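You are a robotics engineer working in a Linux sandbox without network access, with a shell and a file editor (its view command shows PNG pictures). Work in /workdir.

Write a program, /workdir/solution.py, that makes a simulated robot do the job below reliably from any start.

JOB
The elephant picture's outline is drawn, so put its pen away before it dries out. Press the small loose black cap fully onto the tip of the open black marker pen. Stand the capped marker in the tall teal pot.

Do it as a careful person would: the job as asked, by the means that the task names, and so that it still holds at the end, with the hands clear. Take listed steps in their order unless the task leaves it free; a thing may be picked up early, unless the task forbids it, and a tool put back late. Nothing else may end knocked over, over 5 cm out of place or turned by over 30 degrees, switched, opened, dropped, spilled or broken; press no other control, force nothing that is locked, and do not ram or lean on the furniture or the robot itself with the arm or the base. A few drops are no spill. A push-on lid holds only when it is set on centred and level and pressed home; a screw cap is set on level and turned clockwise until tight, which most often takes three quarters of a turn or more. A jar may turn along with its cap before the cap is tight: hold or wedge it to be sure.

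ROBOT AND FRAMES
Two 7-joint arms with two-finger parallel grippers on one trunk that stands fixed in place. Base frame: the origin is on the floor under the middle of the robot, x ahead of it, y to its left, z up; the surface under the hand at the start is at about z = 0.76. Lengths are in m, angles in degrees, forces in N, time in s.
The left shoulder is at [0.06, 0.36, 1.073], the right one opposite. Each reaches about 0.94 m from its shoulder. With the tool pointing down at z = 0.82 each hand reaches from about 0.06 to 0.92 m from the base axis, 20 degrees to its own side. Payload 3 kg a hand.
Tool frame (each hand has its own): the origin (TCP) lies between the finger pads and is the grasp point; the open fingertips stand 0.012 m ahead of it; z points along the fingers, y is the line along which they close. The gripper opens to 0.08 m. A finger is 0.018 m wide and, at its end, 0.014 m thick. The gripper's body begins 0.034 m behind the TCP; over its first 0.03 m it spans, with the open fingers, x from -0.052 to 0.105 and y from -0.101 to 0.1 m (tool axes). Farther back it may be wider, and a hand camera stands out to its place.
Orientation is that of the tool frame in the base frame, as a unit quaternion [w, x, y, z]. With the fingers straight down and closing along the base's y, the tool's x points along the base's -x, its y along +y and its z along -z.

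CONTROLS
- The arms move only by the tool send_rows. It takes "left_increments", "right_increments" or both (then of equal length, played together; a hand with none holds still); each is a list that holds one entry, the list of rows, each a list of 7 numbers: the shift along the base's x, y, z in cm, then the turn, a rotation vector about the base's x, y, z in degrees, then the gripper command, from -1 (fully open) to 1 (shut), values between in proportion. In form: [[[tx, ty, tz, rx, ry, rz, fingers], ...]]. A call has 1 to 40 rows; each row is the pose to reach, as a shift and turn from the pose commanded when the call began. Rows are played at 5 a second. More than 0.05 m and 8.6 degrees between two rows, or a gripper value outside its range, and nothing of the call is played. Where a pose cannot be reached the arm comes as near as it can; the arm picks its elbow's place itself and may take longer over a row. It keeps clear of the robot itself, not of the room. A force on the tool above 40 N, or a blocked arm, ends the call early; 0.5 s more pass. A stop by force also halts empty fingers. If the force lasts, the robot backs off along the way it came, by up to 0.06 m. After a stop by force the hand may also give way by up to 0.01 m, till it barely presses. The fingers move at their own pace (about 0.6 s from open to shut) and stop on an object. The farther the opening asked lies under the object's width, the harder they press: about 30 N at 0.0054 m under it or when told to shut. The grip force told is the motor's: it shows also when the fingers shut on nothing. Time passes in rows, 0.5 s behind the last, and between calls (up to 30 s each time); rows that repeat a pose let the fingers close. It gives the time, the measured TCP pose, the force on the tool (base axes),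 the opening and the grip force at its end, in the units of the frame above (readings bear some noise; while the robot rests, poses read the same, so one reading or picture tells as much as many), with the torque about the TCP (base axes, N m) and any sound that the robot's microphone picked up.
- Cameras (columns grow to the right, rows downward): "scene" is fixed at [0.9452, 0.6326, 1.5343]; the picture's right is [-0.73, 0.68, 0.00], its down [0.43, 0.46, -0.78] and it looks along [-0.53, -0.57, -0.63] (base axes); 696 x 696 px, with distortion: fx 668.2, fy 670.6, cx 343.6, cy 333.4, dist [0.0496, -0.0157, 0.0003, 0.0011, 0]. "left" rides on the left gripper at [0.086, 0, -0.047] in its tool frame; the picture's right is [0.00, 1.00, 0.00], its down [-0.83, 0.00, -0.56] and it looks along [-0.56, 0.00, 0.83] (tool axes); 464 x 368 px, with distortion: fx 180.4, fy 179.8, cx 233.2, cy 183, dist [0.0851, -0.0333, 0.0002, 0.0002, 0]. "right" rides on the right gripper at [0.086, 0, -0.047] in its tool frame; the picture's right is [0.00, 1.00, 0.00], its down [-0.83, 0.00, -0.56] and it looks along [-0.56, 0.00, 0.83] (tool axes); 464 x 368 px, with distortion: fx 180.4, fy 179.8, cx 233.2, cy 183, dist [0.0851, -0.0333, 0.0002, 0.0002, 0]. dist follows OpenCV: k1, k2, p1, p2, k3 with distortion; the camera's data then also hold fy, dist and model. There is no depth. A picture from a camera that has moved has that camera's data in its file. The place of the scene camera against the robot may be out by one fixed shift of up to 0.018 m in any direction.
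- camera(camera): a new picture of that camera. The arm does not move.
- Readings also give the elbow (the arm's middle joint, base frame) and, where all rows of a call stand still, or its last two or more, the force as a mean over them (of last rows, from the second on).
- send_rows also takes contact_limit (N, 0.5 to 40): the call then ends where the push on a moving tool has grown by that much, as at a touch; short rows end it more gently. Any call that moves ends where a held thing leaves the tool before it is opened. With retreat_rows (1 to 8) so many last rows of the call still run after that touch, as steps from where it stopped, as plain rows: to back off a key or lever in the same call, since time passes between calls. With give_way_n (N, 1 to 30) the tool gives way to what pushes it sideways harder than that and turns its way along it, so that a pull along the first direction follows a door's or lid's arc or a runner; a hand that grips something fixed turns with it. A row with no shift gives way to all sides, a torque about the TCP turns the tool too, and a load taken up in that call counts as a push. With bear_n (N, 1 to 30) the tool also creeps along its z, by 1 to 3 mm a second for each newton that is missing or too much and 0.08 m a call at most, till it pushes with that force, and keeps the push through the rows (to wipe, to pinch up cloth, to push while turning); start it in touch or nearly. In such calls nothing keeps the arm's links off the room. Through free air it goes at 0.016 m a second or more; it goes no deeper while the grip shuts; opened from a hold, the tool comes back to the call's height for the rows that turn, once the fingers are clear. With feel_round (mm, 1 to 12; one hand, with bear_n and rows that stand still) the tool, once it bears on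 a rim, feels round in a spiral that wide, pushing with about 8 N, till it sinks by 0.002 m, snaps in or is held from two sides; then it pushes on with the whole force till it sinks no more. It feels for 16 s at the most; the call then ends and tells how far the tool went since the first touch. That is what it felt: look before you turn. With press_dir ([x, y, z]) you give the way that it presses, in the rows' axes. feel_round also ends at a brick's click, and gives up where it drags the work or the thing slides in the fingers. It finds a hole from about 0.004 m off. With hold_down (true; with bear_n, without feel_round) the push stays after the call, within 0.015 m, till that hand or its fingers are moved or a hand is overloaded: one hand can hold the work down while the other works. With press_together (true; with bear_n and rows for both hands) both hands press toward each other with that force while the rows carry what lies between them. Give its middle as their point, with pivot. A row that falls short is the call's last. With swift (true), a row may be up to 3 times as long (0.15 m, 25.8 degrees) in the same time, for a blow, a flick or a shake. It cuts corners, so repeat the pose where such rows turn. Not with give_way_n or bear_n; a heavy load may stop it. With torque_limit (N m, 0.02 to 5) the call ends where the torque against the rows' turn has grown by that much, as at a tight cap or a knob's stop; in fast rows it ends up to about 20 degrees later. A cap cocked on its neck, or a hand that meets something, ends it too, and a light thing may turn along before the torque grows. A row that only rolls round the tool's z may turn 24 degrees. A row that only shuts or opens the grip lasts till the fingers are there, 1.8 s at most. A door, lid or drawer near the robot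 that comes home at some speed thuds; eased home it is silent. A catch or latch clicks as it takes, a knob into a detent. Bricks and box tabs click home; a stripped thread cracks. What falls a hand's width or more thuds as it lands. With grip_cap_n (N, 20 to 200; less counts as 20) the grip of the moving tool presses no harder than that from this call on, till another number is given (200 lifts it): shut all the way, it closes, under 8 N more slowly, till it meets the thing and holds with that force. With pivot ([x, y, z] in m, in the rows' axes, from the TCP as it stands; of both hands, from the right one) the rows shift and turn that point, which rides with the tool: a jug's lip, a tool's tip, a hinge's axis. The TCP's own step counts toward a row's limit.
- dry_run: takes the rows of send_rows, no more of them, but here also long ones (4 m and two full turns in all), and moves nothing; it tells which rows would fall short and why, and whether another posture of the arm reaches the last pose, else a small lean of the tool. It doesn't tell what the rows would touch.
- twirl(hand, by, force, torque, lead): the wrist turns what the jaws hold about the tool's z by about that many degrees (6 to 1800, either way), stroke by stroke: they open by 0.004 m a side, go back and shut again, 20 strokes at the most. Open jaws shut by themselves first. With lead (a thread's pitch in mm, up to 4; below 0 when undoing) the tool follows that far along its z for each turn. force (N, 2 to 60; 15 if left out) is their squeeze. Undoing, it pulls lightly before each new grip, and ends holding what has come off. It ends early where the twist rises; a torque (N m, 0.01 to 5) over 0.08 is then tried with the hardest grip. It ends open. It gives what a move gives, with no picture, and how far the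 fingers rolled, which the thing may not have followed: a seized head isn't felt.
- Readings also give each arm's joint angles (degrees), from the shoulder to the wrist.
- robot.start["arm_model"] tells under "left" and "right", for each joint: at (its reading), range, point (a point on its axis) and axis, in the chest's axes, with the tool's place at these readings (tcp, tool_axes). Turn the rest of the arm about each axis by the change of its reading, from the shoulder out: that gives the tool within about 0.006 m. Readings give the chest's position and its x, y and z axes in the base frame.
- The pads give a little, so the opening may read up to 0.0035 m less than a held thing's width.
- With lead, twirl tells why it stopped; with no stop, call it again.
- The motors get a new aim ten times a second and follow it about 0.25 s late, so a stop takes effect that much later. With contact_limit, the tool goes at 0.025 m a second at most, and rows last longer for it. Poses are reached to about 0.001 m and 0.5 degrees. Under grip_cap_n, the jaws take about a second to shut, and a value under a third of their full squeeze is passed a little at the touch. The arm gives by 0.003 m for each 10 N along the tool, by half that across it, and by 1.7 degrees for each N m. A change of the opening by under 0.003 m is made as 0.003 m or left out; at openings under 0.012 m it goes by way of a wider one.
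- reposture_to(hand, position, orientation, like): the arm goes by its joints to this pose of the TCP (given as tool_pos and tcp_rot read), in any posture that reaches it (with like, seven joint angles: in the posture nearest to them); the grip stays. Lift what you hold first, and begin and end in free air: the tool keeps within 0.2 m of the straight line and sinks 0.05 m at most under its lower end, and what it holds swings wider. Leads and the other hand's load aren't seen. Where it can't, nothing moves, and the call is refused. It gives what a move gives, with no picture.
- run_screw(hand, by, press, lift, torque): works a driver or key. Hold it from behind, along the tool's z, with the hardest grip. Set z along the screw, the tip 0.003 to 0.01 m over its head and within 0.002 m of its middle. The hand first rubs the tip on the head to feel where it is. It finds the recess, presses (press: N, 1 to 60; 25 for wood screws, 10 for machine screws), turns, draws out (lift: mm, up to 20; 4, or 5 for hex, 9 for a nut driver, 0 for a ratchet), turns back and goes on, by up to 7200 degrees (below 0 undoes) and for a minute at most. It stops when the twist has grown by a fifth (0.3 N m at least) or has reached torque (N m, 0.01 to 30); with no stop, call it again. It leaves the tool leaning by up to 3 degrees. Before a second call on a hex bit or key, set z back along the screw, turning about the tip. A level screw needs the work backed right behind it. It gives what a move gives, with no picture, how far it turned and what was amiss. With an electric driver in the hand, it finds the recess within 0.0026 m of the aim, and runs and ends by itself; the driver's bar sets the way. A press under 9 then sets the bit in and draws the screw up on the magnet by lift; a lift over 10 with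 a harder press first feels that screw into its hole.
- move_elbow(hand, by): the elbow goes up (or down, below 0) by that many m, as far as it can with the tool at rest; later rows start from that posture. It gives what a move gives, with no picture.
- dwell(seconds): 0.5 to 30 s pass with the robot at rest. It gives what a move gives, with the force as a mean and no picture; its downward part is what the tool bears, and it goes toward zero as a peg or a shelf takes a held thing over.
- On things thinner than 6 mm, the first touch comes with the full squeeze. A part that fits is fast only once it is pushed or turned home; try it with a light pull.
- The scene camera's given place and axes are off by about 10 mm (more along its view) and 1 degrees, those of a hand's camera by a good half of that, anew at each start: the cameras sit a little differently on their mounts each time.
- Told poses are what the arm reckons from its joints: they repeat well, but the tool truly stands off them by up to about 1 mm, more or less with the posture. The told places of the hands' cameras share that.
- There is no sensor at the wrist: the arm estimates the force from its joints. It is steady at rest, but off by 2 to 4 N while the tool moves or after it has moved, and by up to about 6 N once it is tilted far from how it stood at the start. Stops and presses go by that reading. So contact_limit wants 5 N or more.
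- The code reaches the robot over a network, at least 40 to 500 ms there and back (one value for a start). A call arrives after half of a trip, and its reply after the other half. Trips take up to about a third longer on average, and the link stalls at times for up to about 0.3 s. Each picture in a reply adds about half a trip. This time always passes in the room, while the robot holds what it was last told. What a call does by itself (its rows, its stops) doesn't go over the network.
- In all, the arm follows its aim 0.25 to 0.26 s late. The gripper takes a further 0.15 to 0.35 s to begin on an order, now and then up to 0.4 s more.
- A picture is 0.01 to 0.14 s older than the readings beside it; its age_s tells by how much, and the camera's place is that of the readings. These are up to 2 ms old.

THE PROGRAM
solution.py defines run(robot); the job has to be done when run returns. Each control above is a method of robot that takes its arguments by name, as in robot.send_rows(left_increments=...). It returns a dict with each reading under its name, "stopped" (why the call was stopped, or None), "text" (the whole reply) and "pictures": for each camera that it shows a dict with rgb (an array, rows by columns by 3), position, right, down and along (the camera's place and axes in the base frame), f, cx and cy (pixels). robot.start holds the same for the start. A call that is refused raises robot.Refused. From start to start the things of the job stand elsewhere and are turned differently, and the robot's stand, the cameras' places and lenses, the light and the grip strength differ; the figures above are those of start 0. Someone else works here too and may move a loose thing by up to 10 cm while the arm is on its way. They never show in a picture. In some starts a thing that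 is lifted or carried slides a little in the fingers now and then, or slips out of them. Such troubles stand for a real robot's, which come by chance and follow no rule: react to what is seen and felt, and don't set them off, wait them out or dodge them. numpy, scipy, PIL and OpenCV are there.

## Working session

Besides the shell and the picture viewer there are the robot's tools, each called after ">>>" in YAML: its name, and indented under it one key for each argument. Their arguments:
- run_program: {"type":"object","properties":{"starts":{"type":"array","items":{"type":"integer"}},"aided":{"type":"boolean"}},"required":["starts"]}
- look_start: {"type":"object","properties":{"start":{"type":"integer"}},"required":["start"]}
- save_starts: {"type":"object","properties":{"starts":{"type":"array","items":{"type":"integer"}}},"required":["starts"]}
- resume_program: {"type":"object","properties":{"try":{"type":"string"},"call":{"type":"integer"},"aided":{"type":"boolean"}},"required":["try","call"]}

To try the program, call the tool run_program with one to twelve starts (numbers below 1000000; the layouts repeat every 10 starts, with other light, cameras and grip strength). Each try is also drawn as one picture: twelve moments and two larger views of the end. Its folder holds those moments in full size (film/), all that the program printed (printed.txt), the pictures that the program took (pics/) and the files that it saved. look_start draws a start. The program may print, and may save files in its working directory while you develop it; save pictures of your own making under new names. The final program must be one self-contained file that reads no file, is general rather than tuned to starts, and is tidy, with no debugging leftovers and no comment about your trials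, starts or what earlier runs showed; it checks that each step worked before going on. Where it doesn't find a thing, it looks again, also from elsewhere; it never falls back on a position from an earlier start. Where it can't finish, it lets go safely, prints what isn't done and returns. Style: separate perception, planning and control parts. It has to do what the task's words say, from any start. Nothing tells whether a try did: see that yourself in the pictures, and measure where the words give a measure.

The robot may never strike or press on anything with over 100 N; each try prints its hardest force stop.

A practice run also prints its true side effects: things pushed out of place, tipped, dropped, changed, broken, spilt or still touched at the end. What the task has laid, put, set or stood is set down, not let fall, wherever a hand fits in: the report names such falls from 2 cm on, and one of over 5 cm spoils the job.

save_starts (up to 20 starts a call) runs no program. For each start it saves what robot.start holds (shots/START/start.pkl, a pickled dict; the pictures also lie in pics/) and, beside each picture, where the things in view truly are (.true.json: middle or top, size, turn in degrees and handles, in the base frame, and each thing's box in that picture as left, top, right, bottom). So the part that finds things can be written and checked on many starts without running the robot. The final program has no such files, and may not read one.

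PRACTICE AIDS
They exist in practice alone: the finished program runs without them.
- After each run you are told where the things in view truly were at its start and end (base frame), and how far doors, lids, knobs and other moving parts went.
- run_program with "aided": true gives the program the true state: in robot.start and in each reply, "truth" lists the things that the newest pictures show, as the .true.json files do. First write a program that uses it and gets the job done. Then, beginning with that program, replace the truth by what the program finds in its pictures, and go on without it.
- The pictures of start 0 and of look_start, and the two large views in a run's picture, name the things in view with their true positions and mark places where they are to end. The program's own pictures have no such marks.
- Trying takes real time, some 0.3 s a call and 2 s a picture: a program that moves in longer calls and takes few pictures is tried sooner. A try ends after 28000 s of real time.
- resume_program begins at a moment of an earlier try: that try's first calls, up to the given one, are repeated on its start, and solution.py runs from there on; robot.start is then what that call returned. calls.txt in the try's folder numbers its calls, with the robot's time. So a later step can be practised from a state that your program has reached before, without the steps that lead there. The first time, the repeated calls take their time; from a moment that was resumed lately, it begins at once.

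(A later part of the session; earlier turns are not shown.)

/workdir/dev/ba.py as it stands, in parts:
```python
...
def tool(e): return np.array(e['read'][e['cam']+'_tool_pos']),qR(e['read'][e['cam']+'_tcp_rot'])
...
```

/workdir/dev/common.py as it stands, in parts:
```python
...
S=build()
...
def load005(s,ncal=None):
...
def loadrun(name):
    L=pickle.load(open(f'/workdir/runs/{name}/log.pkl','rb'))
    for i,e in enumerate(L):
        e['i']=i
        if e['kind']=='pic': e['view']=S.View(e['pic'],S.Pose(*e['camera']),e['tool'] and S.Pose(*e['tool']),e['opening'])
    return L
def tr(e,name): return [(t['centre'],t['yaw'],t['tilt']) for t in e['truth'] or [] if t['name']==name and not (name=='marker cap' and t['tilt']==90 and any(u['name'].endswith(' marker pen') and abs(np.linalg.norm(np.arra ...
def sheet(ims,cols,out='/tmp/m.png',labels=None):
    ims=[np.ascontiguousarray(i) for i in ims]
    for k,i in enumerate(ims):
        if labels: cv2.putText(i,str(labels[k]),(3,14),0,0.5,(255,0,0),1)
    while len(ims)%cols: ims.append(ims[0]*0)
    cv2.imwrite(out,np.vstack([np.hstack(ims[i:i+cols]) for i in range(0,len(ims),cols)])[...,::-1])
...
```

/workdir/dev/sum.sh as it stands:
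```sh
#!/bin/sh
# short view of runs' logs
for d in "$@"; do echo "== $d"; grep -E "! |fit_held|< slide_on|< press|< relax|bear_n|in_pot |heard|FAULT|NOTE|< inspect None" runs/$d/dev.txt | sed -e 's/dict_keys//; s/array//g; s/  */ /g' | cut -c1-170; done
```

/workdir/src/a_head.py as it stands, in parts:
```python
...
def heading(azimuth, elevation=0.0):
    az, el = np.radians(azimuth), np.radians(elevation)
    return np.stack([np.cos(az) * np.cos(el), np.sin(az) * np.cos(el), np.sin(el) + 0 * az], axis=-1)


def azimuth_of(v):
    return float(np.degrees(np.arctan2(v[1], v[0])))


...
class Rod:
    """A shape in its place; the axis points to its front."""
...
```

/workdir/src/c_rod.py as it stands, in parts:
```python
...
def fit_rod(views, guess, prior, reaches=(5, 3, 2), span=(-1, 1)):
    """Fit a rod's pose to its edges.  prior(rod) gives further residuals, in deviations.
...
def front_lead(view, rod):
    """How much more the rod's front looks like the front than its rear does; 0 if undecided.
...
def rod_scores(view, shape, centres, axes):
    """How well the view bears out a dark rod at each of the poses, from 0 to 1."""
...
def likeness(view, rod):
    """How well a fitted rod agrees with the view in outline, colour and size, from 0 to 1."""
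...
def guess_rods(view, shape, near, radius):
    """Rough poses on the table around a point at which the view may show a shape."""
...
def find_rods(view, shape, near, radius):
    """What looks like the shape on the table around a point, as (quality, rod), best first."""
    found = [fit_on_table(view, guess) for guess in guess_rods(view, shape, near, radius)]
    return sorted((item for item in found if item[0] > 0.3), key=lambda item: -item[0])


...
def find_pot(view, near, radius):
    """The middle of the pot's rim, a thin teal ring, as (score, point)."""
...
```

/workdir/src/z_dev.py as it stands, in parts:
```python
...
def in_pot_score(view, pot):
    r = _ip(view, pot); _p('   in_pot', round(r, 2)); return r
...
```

>>> run_program:
  starts: [901000,902001,903002,904003,905004,906005]
  aided: true

```text
start 901000: the program ran to its end; ended at 250 s after 152 calls; force stops 0; side effects: none; picture: runs/011_start901000/film.png
truly, at the start (base frame, m): marker pen middle [0.743, -0.08, 0.765], turned 75.0 degrees; brush pot middle [0.413, 0.37, 0.81], turned -8.0 degrees; marker cap middle [0.57, -0.039, 0.781], turned -90.0 degrees; flat paintbrush middle [0.668, -0.304, 0.767], turned 45.0 degrees; elephant picture middle [0.731, -0.221, 0.762], turned -107.0 degrees; paint jar middle [0.757, -0.127, 0.779], turned -118.0 degrees; paint jar lid middle [0.772, -0.177, 0.77], turned -90.0 degrees; tape roll middle [0.63, -0.387, 0.763], turned 96.0 degrees; blank board middle [0.68, 0.36, 0.762], turned -97.0 degrees; stick-on mirror middle [0.632, 0.118, 0.762], turned -90.0 degrees; stick-on mirror middle [0.659, 0.124, 0.762], turned -90.0 degrees; marker cap middle [0.642, 0.484, 0.766], turned 85.0 degrees; pencil middle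 [0.734, -0.392, 0.763], turned -14.0 degrees; backing card middle [0.65, 0.1, 0.76], turned -78.0 degrees; paint jar lid middle [0.879, -0.186, 0.795], turned -104.0 degrees; stick-on mirror middle [0.641, 0.075, 0.762], turned -90.0 degrees
truly, at the end (base frame, m): marker pen middle [0.429, 0.358, 0.83], turned 127.0 degrees; brush pot middle [0.413, 0.37, 0.81], turned -8.0 degrees; marker cap middle [0.439, 0.349, 0.881], turned 74.0 degrees; tape roll middle [0.63, -0.387, 0.763], turned 96.0 degrees; eraser middle [0.62, -0.5, 0.766], turned -65.0 degrees; marker cap middle [0.642, 0.484, 0.766], turned 85.0 degrees; marker cap middle [0.632, 0.51, 0.766], turned 92.0 degrees; blank board middle [0.68, 0.36, 0.762], turned -97.0 degrees; flat paintbrush middle [0.668, -0.304, 0.767], turned 45.0 degrees; blue marker pen middle [0.695, 0.48, 0.766], turned 85.0 degrees; red marker pen middle [0.685, 0.512, 0.766], turned 92.0 degrees; pencil middle [0.734, -0.392, 0.763], turned -14.0 degrees; mixing cup middle [0.75, -0.445, 0.776], turned -90.0 degrees; elephant picture middle [0.731, -0.221, 0.762], turned -107.0 degrees; dryer switch middle [0.776, -0.635, 0.81], slid to -0.0 (shut 0.0, open 0.016); rinsing glass middle [0.85, -0.455, 0.803], turned -90.0 degrees
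truly, parts that move: dryer switch slides from 0 (shut) to 16 (open) mm: -0 at the start, -0 to -0 on the way, -0 at the end
Trying again: the cap slipped out of the fingers.
Trying again: the cap slipped out of the fingers.
Done: the capped marker stands in the teal pot.

start 902001: the program ran to its end; ended at 234 s after 133 calls; force stops 0; side effects: none; picture: runs/011_start902001/film.png
truly, at the start (base frame, m): marker pen middle [0.743, -0.13, 0.765], turned 75.0 degrees; brush pot middle [0.516, 0.341, 0.81], turned 19.0 degrees; marker cap middle [0.57, -0.089, 0.781], turned -90.0 degrees; blank board middle [0.68, 0.31, 0.762], turned -97.0 degrees; flat paintbrush middle [0.668, -0.354, 0.767], turned 45.0 degrees; marker cap middle [0.642, 0.434, 0.766], turned 85.0 degrees; elephant picture middle [0.731, -0.271, 0.762], turned -107.0 degrees; stick-on mirror middle [0.632, 0.068, 0.762], turned -90.0 degrees; paint jar middle [0.757, -0.177, 0.779], turned -118.0 degrees; marker cap middle [0.632, 0.46, 0.766], turned 92.0 degrees; stick-on mirror middle [0.659, 0.074, 0.762], turned -90.0 degrees; tape roll middle [0.63, -0.437, 0.763], turned 96.0 degrees; paint jar lid middle [0.772, -0.227, 0.77], turned -90.0 degrees; blue marker pen middle [0.695, 0.43, 0.766], turned 85.0 degrees; backing card middle [0.65, 0.05, 0.76], turned -78.0 degrees; red marker pen middle [0.685, 0.462, 0.766], turned 92.0 degrees
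truly, at the end (base frame, m): marker pen middle [0.529, 0.328, 0.83], turned 116.0 degrees; brush pot middle [0.516, 0.341, 0.81], turned 19.0 degrees; marker cap middle [0.541, 0.318, 0.881], turned -156.0 degrees; tape roll middle [0.63, -0.437, 0.763], turned 96.0 degrees; marker cap middle [0.632, 0.46, 0.766], turned 92.0 degrees; marker cap middle [0.642, 0.434, 0.766], turned 85.0 degrees; eraser middle [0.62, -0.55, 0.766], turned -65.0 degrees; flat paintbrush middle [0.668, -0.354, 0.767], turned 45.0 degrees; red marker pen middle [0.685, 0.462, 0.766], turned 92.0 degrees; blue marker pen middle [0.695, 0.43, 0.766], turned 85.0 degrees; blank board middle [0.68, 0.31, 0.762], turned -97.0 degrees; pencil middle [0.734, -0.442, 0.763], turned -14.0 degrees; mixing cup middle [0.75, -0.495, 0.776], turned -90.0 degrees; elephant picture middle [0.731, -0.271, 0.762], turned -107.0 degrees; paint jar lid middle [0.772, -0.227, 0.77], turned -90.0 degrees; rinsing glass middle [0.85, -0.505, 0.803], turned -90.0 degrees
Trying again: the cap slipped out of the fingers.
Done: the capped marker stands in the teal pot.

start 903002: the program ran to its end; ended at 179 s after 111 calls; force stops 0; side effects: none; picture: runs/011_start903002/film.png
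truly, at the start (base frame, m): marker pen middle [0.793, -0.08, 0.765], turned 75.0 degrees; brush pot middle [0.527, 0.212, 0.81], turned -18.0 degrees; marker cap middle [0.62, -0.039, 0.781], turned -90.0 degrees; stick-on mirror middle [0.682, 0.118, 0.762], turned -90.0 degrees; blank board middle [0.73, 0.36, 0.762], turned -97.0 degrees; flat paintbrush middle [0.718, -0.304, 0.767], turned 45.0 degrees; stick-on mirror middle [0.709, 0.124, 0.762], turned -90.0 degrees; tape roll middle [0.68, -0.387, 0.763], turned 96.0 degrees; backing card middle [0.7, 0.1, 0.76], turned -78.0 degrees; stick-on mirror middle [0.691, 0.075, 0.762], turned -90.0 degrees
truly, at the end (base frame, m): marker pen middle [0.538, 0.196, 0.83], turned 109.0 degrees; brush pot middle [0.527, 0.212, 0.81], turned -18.0 degrees; marker cap middle [0.544, 0.184, 0.881], turned -34.0 degrees; tape roll middle [0.68, -0.387, 0.763], turned 96.0 degrees; eraser middle [0.67, -0.5, 0.766], turned -65.0 degrees; blank board middle [0.73, 0.36, 0.762], turned -97.0 degrees; flat paintbrush middle [0.718, -0.304, 0.767], turned 45.0 degrees; pencil middle [0.784, -0.392, 0.763], turned -14.0 degrees; mixing cup middle [0.8, -0.445, 0.776], turned -90.0 degrees; elephant picture middle [0.781, -0.221, 0.762], turned -107.0 degrees; dryer switch middle [0.826, -0.635, 0.81], slid to -0.0 (shut 0.0, open 0.016); stick-on mirror middle [0.682, 0.118, 0.762], turned -90.0 degrees; stick-on mirror middle [0.709, 0.124, 0.762], turned -90.0 degrees; colouring pencil middle [0.721, -0.723, 0.763], turned -2.0 degrees; craft dryer middle [0.819, -0.633, 0.783], turned 160.0 degrees; rinsing glass middle [0.9, -0.455, 0.803], turned -90.0 degrees
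truly, parts that move: dryer switch slides from 0 (shut) to 16 (open) mm: -0 at the start, -0 to -0 on the way, -0 at the end
Trying again: the pen slipped out of the fingers.
Done: the capped marker stands in the teal pot.

start 904003: the program ran to its end; ended at 179 s after 114 calls; force stops 0; side effects: none; picture: runs/011_start904003/film.png
truly, at the start (base frame, m): marker pen middle [0.743, -0.13, 0.765], turned 75.0 degrees; brush pot middle [0.514, 0.216, 0.81], turned -124.0 degrees; marker cap middle [0.57, -0.089, 0.781], turned -90.0 degrees; blank board middle [0.68, 0.31, 0.762], turned -97.0 degrees; paint jar middle [0.757, -0.177, 0.779], turned -118.0 degrees; flat paintbrush middle [0.668, -0.354, 0.767], turned 45.0 degrees; elephant picture middle [0.731, -0.271, 0.762], turned -107.0 degrees; stick-on mirror middle [0.641, 0.025, 0.762], turned -90.0 degrees; marker cap middle [0.642, 0.434, 0.766], turned 85.0 degrees; stick-on mirror middle [0.659, 0.074, 0.762], turned -90.0 degrees; blue marker pen middle [0.695, 0.43, 0.766], turned 85.0 degrees; stick-on mirror middle [0.632, 0.068, 0.762], turned -90.0 degrees; paint jar lid middle [0.772, -0.227, 0.77], turned -90.0 degrees; stick-on mirror middle [0.668, 0.031, 0.762], turned -90.0 degrees; marker cap middle [0.632, 0.46, 0.766], turned 92.0 degrees; backing card middle [0.65, 0.05, 0.76], turned -78.0 degrees
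truly, at the end (base frame, m): marker pen middle [0.523, 0.2, 0.83], turned 71.0 degrees; brush pot middle [0.514, 0.216, 0.81], turned -124.0 degrees; marker cap middle [0.531, 0.188, 0.881], turned -34.0 degrees; tape roll middle [0.63, -0.437, 0.763], turned 96.0 degrees; marker cap middle [0.632, 0.46, 0.766], turned 92.0 degrees; marker cap middle [0.642, 0.434, 0.766], turned 85.0 degrees; eraser middle [0.62, -0.55, 0.766], turned -65.0 degrees; flat paintbrush middle [0.668, -0.354, 0.767], turned 45.0 degrees; red marker pen middle [0.685, 0.462, 0.766], turned 92.0 degrees; blue marker pen middle [0.695, 0.43, 0.766], turned 85.0 degrees; blank board middle [0.68, 0.31, 0.762], turned -97.0 degrees; pencil middle [0.734, -0.442, 0.763], turned -14.0 degrees; mixing cup middle [0.75, -0.495, 0.776], turned -90.0 degrees; elephant picture middle [0.731, -0.271, 0.762], turned -107.0 degrees; paint jar lid middle [0.772, -0.227, 0.77], turned -90.0 degrees; rinsing glass middle [0.85, -0.505, 0.803], turned -90.0 degrees
truly, parts that move: painting turntable turns from 0 (shut) to 360 (open) degrees: 0 at the start, 0 to 0 on the way, 0 at the end
Trying again: the pen slipped out of the fingers.
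Done: the capped marker stands in the teal pot.

start 905004: the program ran to its end; ended at 376 s after 189 calls; force stops 0; side effects: none; picture: runs/011_start905004/film.png
truly, at the start (base frame, m): marker pen middle [0.693, -0.179, 0.765], turned 75.0 degrees; brush pot middle [0.318, 0.023, 0.81], turned 59.0 degrees; blank board middle [0.63, 0.26, 0.762], turned -97.0 degrees; stick-on mirror middle [0.609, 0.024, 0.762], turned -90.0 degrees; stick-on mirror middle [0.582, 0.019, 0.762], turned -90.0 degrees; backing card middle [0.6, 0.0, 0.76], turned -78.0 degrees; marker cap middle [0.52, -0.139, 0.781], turned -90.0 degrees; stick-on mirror middle [0.618, -0.019, 0.762], turned -90.0 degrees; stick-on mirror middle [0.591, -0.024, 0.762], turned -90.0 degrees; marker cap middle [0.592, 0.384, 0.766], turned 85.0 degrees; flat paintbrush middle [0.618, -0.403, 0.767], turned 45.0 degrees; flower picture middle [0.775, 0.045, 0.762], turned -84.0 degrees; blue marker pen middle [0.645, 0.38, 0.766], turned 85.0 degrees; marker cap middle [0.582, 0.41, 0.766], turned 92.0 degrees
truly, at the end (base frame, m): marker pen middle [0.317, 0.004, 0.83], turned 15.0 degrees; brush pot middle [0.318, 0.023, 0.81], turned 59.0 degrees; tape roll middle [0.58, -0.487, 0.763], turned 96.0 degrees; flat paintbrush middle [0.618, -0.403, 0.767], turned 45.0 degrees; pencil middle [0.684, -0.492, 0.763], turned -14.0 degrees; eraser middle [0.57, -0.6, 0.766], turned -65.0 degrees; elephant picture middle [0.681, -0.321, 0.762], turned -107.0 degrees; blank board middle [0.63, 0.26, 0.762], turned -97.0 degrees; mixing cup middle [0.7, -0.545, 0.776], turned -90.0 degrees; paint jar lid middle [0.722, -0.277, 0.77], turned -90.0 degrees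; paint jar middle [0.708, -0.227, 0.779], turned -118.0 degrees; rinsing glass middle [0.8, -0.555, 0.803], turned -90.0 degrees; paint jar lid middle [0.838, -0.348, 0.795], turned -67.0 degrees; paint jar lid middle [0.847, -0.41, 0.795], turned -80.0 degrees; paint jar lid middle [0.829, -0.286, 0.795], turned -104.0 degrees; paint jar middle [0.838, -0.348, 0.779], turned -67.0 degrees
Trying again: the capped marker slipped out of the fingers.
Trying again: the fingers did not close on the capped marker.
Done: the capped marker stands in the teal pot.

start 906005: the program ran to its end; ended at 130 s after 86 calls; force stops 0; side effects: none; picture: runs/011_start906005/film.png
truly, at the start (base frame, m): marker pen middle [0.743, -0.08, 0.765], turned 75.0 degrees; brush pot middle [0.495, 0.188, 0.81], turned 116.0 degrees; flat paintbrush middle [0.668, -0.304, 0.767], turned 45.0 degrees; stick-on mirror middle [0.632, 0.118, 0.762], turned -90.0 degrees; marker cap middle [0.57, -0.039, 0.781], turned -90.0 degrees; stick-on mirror middle [0.659, 0.124, 0.762], turned -90.0 degrees; tape roll middle [0.63, -0.387, 0.763], turned 96.0 degrees; backing card middle [0.65, 0.1, 0.76], turned -78.0 degrees; elephant picture middle [0.731, -0.221, 0.762], turned -107.0 degrees; stick-on mirror middle [0.641, 0.075, 0.762], turned -90.0 degrees; stick-on mirror middle [0.668, 0.081, 0.762], turned -90.0 degrees
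truly, at the end (base frame, m): brush pot middle [0.495, 0.188, 0.81], turned 116.0 degrees; tape roll middle [0.63, -0.387, 0.763], turned 96.0 degrees; eraser middle [0.62, -0.5, 0.766], turned -65.0 degrees; marker cap middle [0.516, 0.147, 0.878], turned -30.0 degrees; blank board middle [0.68, 0.36, 0.762], turned -97.0 degrees; flat paintbrush middle [0.668, -0.304, 0.767], turned 45.0 degrees; pencil middle [0.734, -0.392, 0.763], turned -14.0 degrees; mixing cup middle [0.75, -0.445, 0.776], turned -90.0 degrees; elephant picture middle [0.731, -0.221, 0.762], turned -107.0 degrees; dryer switch middle [0.776, -0.635, 0.81], slid to -0.0 (shut 0.0, open 0.016); rinsing glass middle [0.85, -0.455, 0.803], turned -90.0 degrees; craft dryer middle [0.769, -0.633, 0.783], turned 160.0 degrees; stick-on mirror middle [0.632, 0.118, 0.762], turned -90.0 degrees; colouring pencil middle [0.671, -0.723, 0.763], turned -2.0 degrees; stick-on mirror middle [0.659, 0.124, 0.762], turned -90.0 degrees; paint jar lid middle [0.772, -0.177, 0.77], turned -90.0 degrees
truly, parts that move: dryer switch slides from 0 (shut) to 16 (open) mm: -0 at the start, -0 to -0 on the way, -0 at the end
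Trying again: the capped marker slipped out of the fingers.
Done: the capped marker stands in the teal pot.
```

```bash
cd /workdir && dev/sum.sh $(cd runs; ls -d 011_*) | grep -v "fit_held"; cut -c1-190 runs/011_start905004/dev.txt | sed -n '/FAULT/,$p' | grep -v "   call" | head -60
```

```text
== 011_start901000
[86.6] ! pick: the cap slipped out of the fingers
 NOTE the cap slipped out of the fingers
 FAULT cap@lift
 call 124.1 ['left'] ([]) ['heard: thud'] [([601. , -68.3, 880.2])]
 NOTE the cap slipped out of the fingers
 call 190.4 ['left'] (['bear_n', 'feel_round', 'press_dir']) stopped in row 10 (left hand): it sank and bears again, or is held from two sides; the com [] [([578.8, -38.9
[190.4] < slide_on None depth 32.4 F 0.5 0.2 grip 28.6 29.1
 call 193.5 ['left'] ([]) ['heard: snap'] [([580.9, -41.8, 939.3])]
[193.5] < press None depth 33.3 F 6.8 -4.9 grip 29.0 29.4
[194.8] < relax None depth 33.4 F -3.9 2.2 grip 29.0 29.1
 in_pot 0.53
== 011_start902001
 FAULT cap@meet
 call 102.1 ['left'] ([]) ['heard: thud'] [([ 525.5, 4.3, 1050.9])]
 NOTE the cap slipped out of the fingers
 call 162.6 ['left'] (['bear_n', 'feel_round', 'press_dir']) stopped in row 10 (left hand): it sank and bears again, or is held from two sides; the com ['left hand out of
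[162.6] < slide_on None depth 33.1 F 3.7 -5.0 grip 41.2 41.2
 call 172.8 ['left'] ([]) ['heard: snap'] [([ 608.7, -159.1, 951.4])]
[172.8] < press None depth 34.2 F 10.8 -13.8 grip 41.3 41.3
[174.2] < relax None depth 34.2 F 6.7 -9.2 grip 40.8 40.6
 in_pot 0.7
== 011_start903002
 FAULT pen@lift
 call 61.6 ['right'] ([]) ['heard: thud'] [([518.9, -67.3, 879.9])]
 NOTE the pen slipped out of the fingers
 call 136.3 ['left'] (['bear_n', 'feel_round', 'press_dir']) stopped in row 10 (left hand): it sank and bears again, or is held from two sides; the com [] [([ 602.4, -164
[136.3] < slide_on None depth 32.2 F 5.5 2.2 grip 35.8 36.2
 call 144.2 ['left'] ([]) ['heard: snap'] [([ 606. , -169.9, 948.2])]
[144.2] < press None depth 33.6 F 19.8 -16.1 grip 35.6 35.7
[145.7] < relax None depth 33.5 F 7.1 -4.2 grip 36.0 35.9
 in_pot 0.84
== 011_start904003
 FAULT pen@meet
 call 92.6 ['right'] ([]) ['heard: thud'] [([ 644.1, -204.6, 898.5])]
 NOTE the pen slipped out of the fingers
 call 142.8 ['left'] (['bear_n', 'feel_round', 'press_dir']) stopped in row 10 (left hand): it sank and bears again, or is held from two sides; the com [] [([583.6, -54.4
[142.8] < slide_on None depth 32.4 F 1.7 -1.9 grip 41.8 42.7
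 call 146.8 ['left'] ([]) ['heard: snap'] [([586.1, -56.9, 948.4])]
[146.8] < press None depth 33.4 F 9.7 -8.6 grip 41.8 42.1
[148.0] < relax None depth 33.4 F 0.9 -1.9 grip 41.7 42.1
 in_pot 0.9
== 011_start905004
 call 140.0 ['left'] (['bear_n', 'feel_round', 'press_dir']) [] [([585.7, -54.9, 953.7])]
[140.0] < slide_on None depth 33.4 F 8.3 -6.0 grip 30.2 29.6
 call 142.7 ['left'] ([]) ['heard: snap'] [([586.4, -56.8, 952.3])]
[142.7] < press None depth 34.5 F 11.9 -9.1 grip 30.0 29.8
[144.2] < relax None depth 34.8 F 5.8 -5.8 grip 30.0 29.7
 FAULT marker@carry
 call 158.6 ['left'] ([]) ['heard: thud'] [([ 585.6, -54.6, 1018.9])]
[160.5] ! stand_in_pot: the capped marker slipped out of the fingers
 NOTE the capped marker slipped out of the fingers
[175.7] < inspect None
[202.2] < inspect None
[241.1] ! pick: the fingers did not close on the capped marker
 NOTE the fingers did not close on the capped marker
 in_pot 0.77
== 011_start906005
 call 106.0 ['left'] (['bear_n', 'feel_round', 'press_dir']) stopped in row 10 (left hand): it sank and bears again, or is held from two sides; the com [] [([ 602.9, -163
[106.0] < slide_on None depth 32.2 F 3.5 -0.5 grip 38.2 37.8
 call 109.9 ['left'] ([]) ['heard: snap'] [([ 605. , -166.2, 948.8])]
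[109.9] < press None depth 33.3 F 12.2 -8.5 grip 37.7 38.3
[111.1] < relax None depth 33.8 F 1.7 1.8 grip 37.8 38.2
 FAULT marker@pot
 call 124.1 ['left'] ([]) ['heard: thud'] [([ 513. , 152.5, 1026.1])]
[125.7] ! stand_in_pot: the capped marker slipped out of the fingers
 NOTE the capped marker slipped out of the fingers
 in_pot 0.57
   FAULT marker@carry
[160.5] ! stand_in_pot: the capped marker slipped out of the fingers
   NOTE the capped marker slipped out of the fingers
[160.5] > inspect capped marker [584.6 -51.5 957.8]
[175.7] < inspect None
[190.1] > inspect capped marker [640.4 -15.2 765.5]
[202.2] < inspect None
[214.9] > inspect capped marker [ 598.3 -123.   765.3]
[223.3] < inspect capped marker [626.1   1.6 764.7] ax [28.7 49.6 -0. ]
[223.3] > hover
[223.3] > empty right
[228.8] < hover ('right', 'capped marker [619.3  -1.5 764.5] ax [29.7 49.  -0.1]', 'yaw', -121)
[228.8] > pick right
[241.1] ! pick: the fingers did not close on the capped marker
   NOTE the fingers did not close on the capped marker
[241.1] > inspect capped marker [626.1   1.6 764.7]
[254.0] < inspect capped marker [621.3  -1.9 764.4] ax [30.  48.8 -0.2]
[254.0] > hover
[254.0] > empty right
[258.4] < hover ('right', 'capped marker [621.   -2.5 764.6] ax [29.7 49.  -0.1]', 'yaw', -121)
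[258.4] > pick right
[271.3] < pick [('capped marker [37.9 -0.   9. ] ax [-57.3   0.    0.6]', 0.0122)]
[271.3] > empty right
[286.9] > inspect capped marker [580.   40.  765.3]
[296.4] < inspect capped marker [579.3  39.3 765.4] ax [-44.8 -35.7   0.1]
[296.4] > hover
[296.4] > empty right
[300.9] < hover ('right', 'capped marker [579.2  39.2 765. ] ax [-44.9 -35.6   0. ]', 'yaw', -142)
[300.9] > pick right
[313.2] < pick [('capped marker [26.8 -0.  10.1] ax [57.3 -0.   0.2]', 0.0094)]
[313.2] > hand_over
[313.2] > meet
   fit_held capped marker [26.8 -0.  10.1] ax [57.3 -0.   0.2] -> capped marker [26.1 -0.1 10. ] ax [57.3  0.  -0. ] 0.76
[335.6] > pass_on
[339.1] > stand_in_pot
[339.1] > measure_marker
   fit_held capped marker [ 0.  0. 62.] ax [ -0.   -0.  -57.3] -> capped marker [ 2.8 -1.1 55.9] ax [ -1.4  -0.3 -57.3] 0.95
[347.4] < measure_marker capped marker [ 2.9 -1.1 61.9] ax [ -1.4  -0.3 -57.3]
[347.4] > locate_pot
[351.0] < locate_pot [318.  26. 860.]
[368.0] > check_marker
   in_pot 0.77
[369.8] < check_marker True
[369.8] > let_go left
[369.8] > empty left
[374.5] > let_go right
[374.5] > empty right
```

View /workdir/runs/011_start905004/film.png

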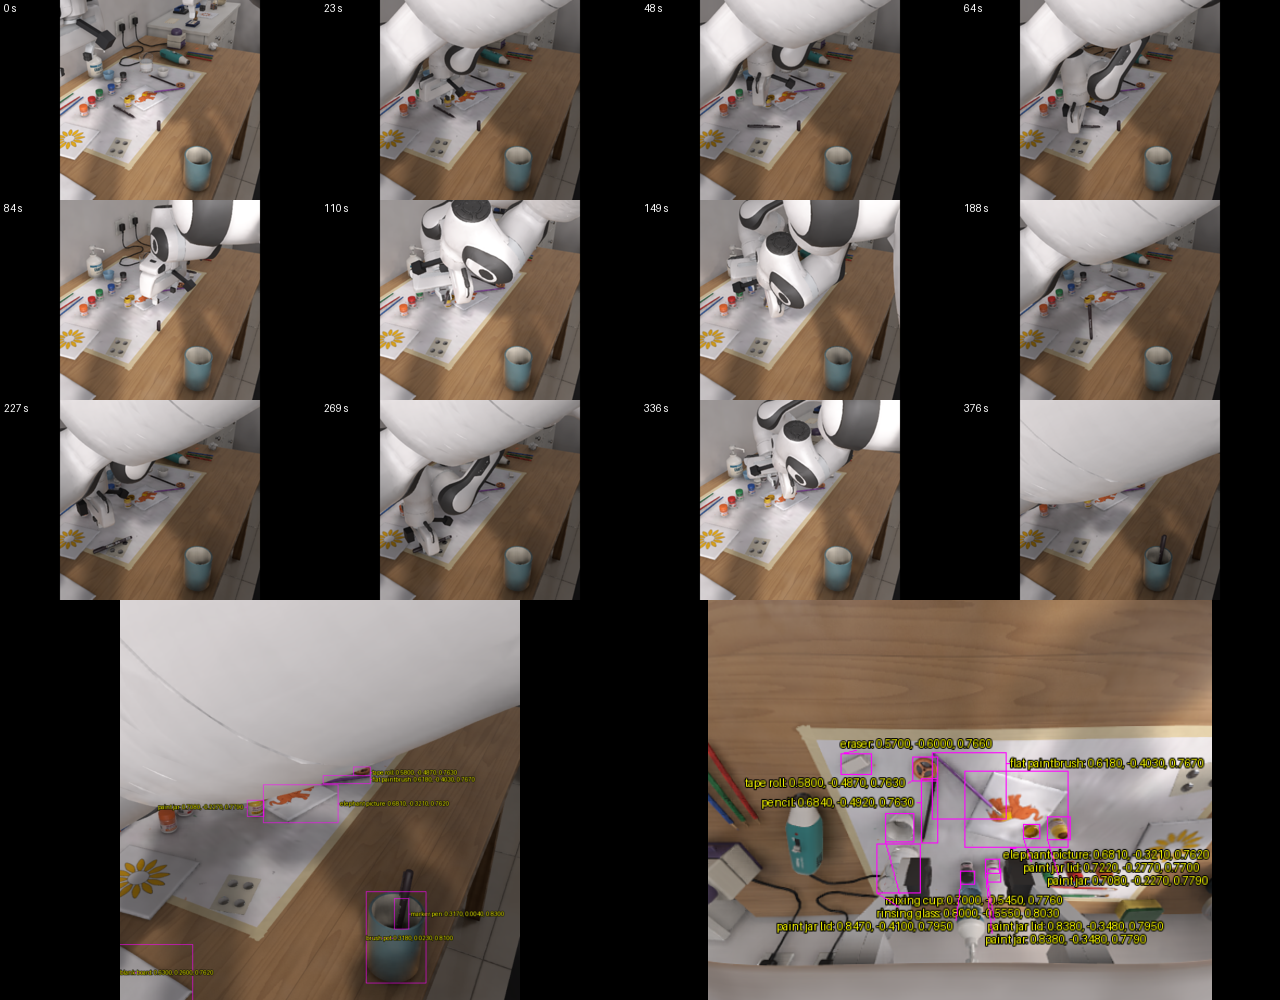

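```bash
cd /workdir/dev && cat > t28.py <<'EOF'
from common import *
L=loadrun('011_start905004')
ims=[];lab=[]
for e in L:
    if e['kind']=='pic' and 160<e['t']<256 and 'inspect' in e['who']:
        v=e['view']; t=tr(e,'marker pen')
        f=S.find_rods(v,S.MARKER,np.array([0.62,0]),0.18)
        print(e['i'],e['t'],e['cam'],t,[(round(q,2),(r.centre*1000).round(),round(S.azimuth_of(r.axis))) for q,r in f])
        if t:
            T=S.Rod(S.MARKER,np.array(t[0][0]),S.heading(60)); r,(sh,)=S.fit_rod([v],T,S.on_table)
            print('    true fit',round(sh,2),round(S.likeness(v,r),2),'lead',round(S.front_lead(v,r),2), S.rod_scores(v,S.MARKER,r.centre[None],r.axis[None]), len(list(S.guess_rods(v,S.MARKER,np.array([0.62,0]),0.18))))
        ims.append(e['pic']['rgb']); lab.append(e['i'])
sheet(ims[:12],4,labels=lab)
EOF
python3 t28.py
```

```text
19 168.9 right [([0.584, -0.055, 0.826], 86.0, 0)] []
    true fit 0.06 0.0 lead -0.87 [0.] 5
20 175.7 right [([0.584, -0.055, 0.826], 86.0, 0)] []
    true fit 0.47 0.2 lead 4.47 [0.19] 4
23 195.3 right [([0.584, -0.055, 0.826], 86.0, 0)] []
    true fit 0.03 0.0 lead 1.06 [0.] 4
24 202.2 right [([0.584, -0.055, 0.826], 86.0, 0)] []
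    true fit 0.14 0.0 lead 0.85 [0.] 3
27 223.3 right [([0.617, 0.001, 0.767], -31.0, 91)] [(np.float64(0.64), array([620.,  -8., 765.]), 60)]
    true fit 0.71 0.7 lead 0.45 [0.55] 4
30 247.2 right [([0.619, 0.0, 0.767], -31.0, 91)] []
    true fit 0.77 0.77 lead 0.47 [0.66] 5
31 254.0 right [([0.619, 0.0, 0.767], -31.0, 91)] [(np.float64(0.64), array([621.,  -2., 764.]), 58)]
    true fit 0.56 0.89 lead 0.28 [0.83] 5
```

View /tmp/m.png

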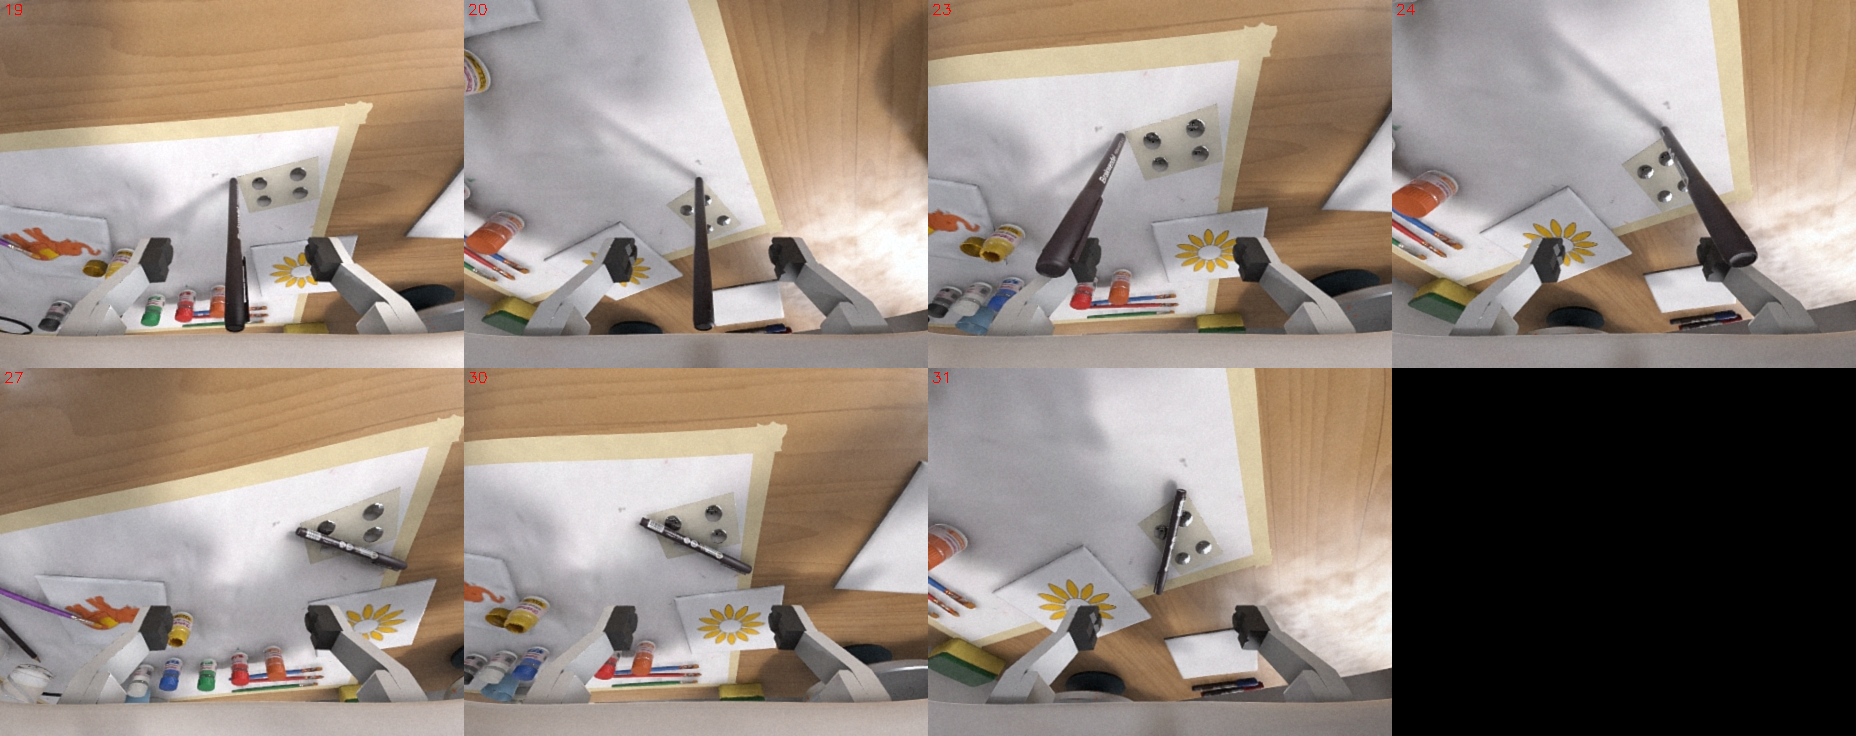

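```bash
cd /workdir/dev && cat > t29.py <<'EOF'
from common import *
ims=[];lab=[]
for d in sorted(glob.glob('../runs/00[89]*')+glob.glob('../runs/011*')):
    L=loadrun(d.split('/')[-1])
    for e in L:
        if e['kind']=='pic' and 'check_marker' in e['who']:
            v=e['view']; sc,p=S.find_pot(v,v.tool.p,0.15); q=S.in_pot_score(v,p)
            ims.append(e['pic']['rgb'][60:300,112:352]); lab.append(f'{d[-6:]} {q:.2f}')
for s in range(12):
    L,cams,st=load005(s)
    for e in L:
        if 'pot' in e['tag'] and e['cam']!='scene':
            v=e['view']; sc,p=S.find_pot(v,v.tool.p,0.2); q=S.in_pot_score(v,p); print(s,e['tag'],round(sc,2),round(q,2),end=' | ')
            if s<3: ims.append(e['pic']['rgb'][60:300,112:352]); lab.append(f'e {q:.2f}')
sheet(ims,7,labels=lab)
EOF
python3 t29.py
```

```text
0 pothover 0.88 0.49 | 0 pothover 0.78 0.79 | 0 inpot 0.84 0.69 | 2 pothover 0.87 0.82 | 2 pothover 0.86 0.86 | 2 inpot 0.84 0.37 | 3 pothover 0.9 0.86 | 3 pothover 0.81 0.85 | 3 inpot 0.8 0.61 | 6 pothover 0.98 0.5 | 6 pothover 0.86 0.86 | 6 inpot 0.86 0.76 | 7 pothover 0.93 0.21 | 7 pothover 0.92 0.86 | 7 inpot 0.86 0.85 | 8 pothover 0.9 0.7 | 8 pothover 0.9 0.85 | 8 inpot 0.86 0.55 | 9 pothover 0.93 0.54 | 9 pothover 0.8 0.87 | 9 inpot 0.69 0.59 | 10 pothover 0.94 0.69 | 10 pothover 0.83 0.85 | 10 inpot 0.87 0.64 | 11 pothover 0.88 0.57 | 11 pothover 0.78 0.85 | 11 inpot 0.79 0.45 | 
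```

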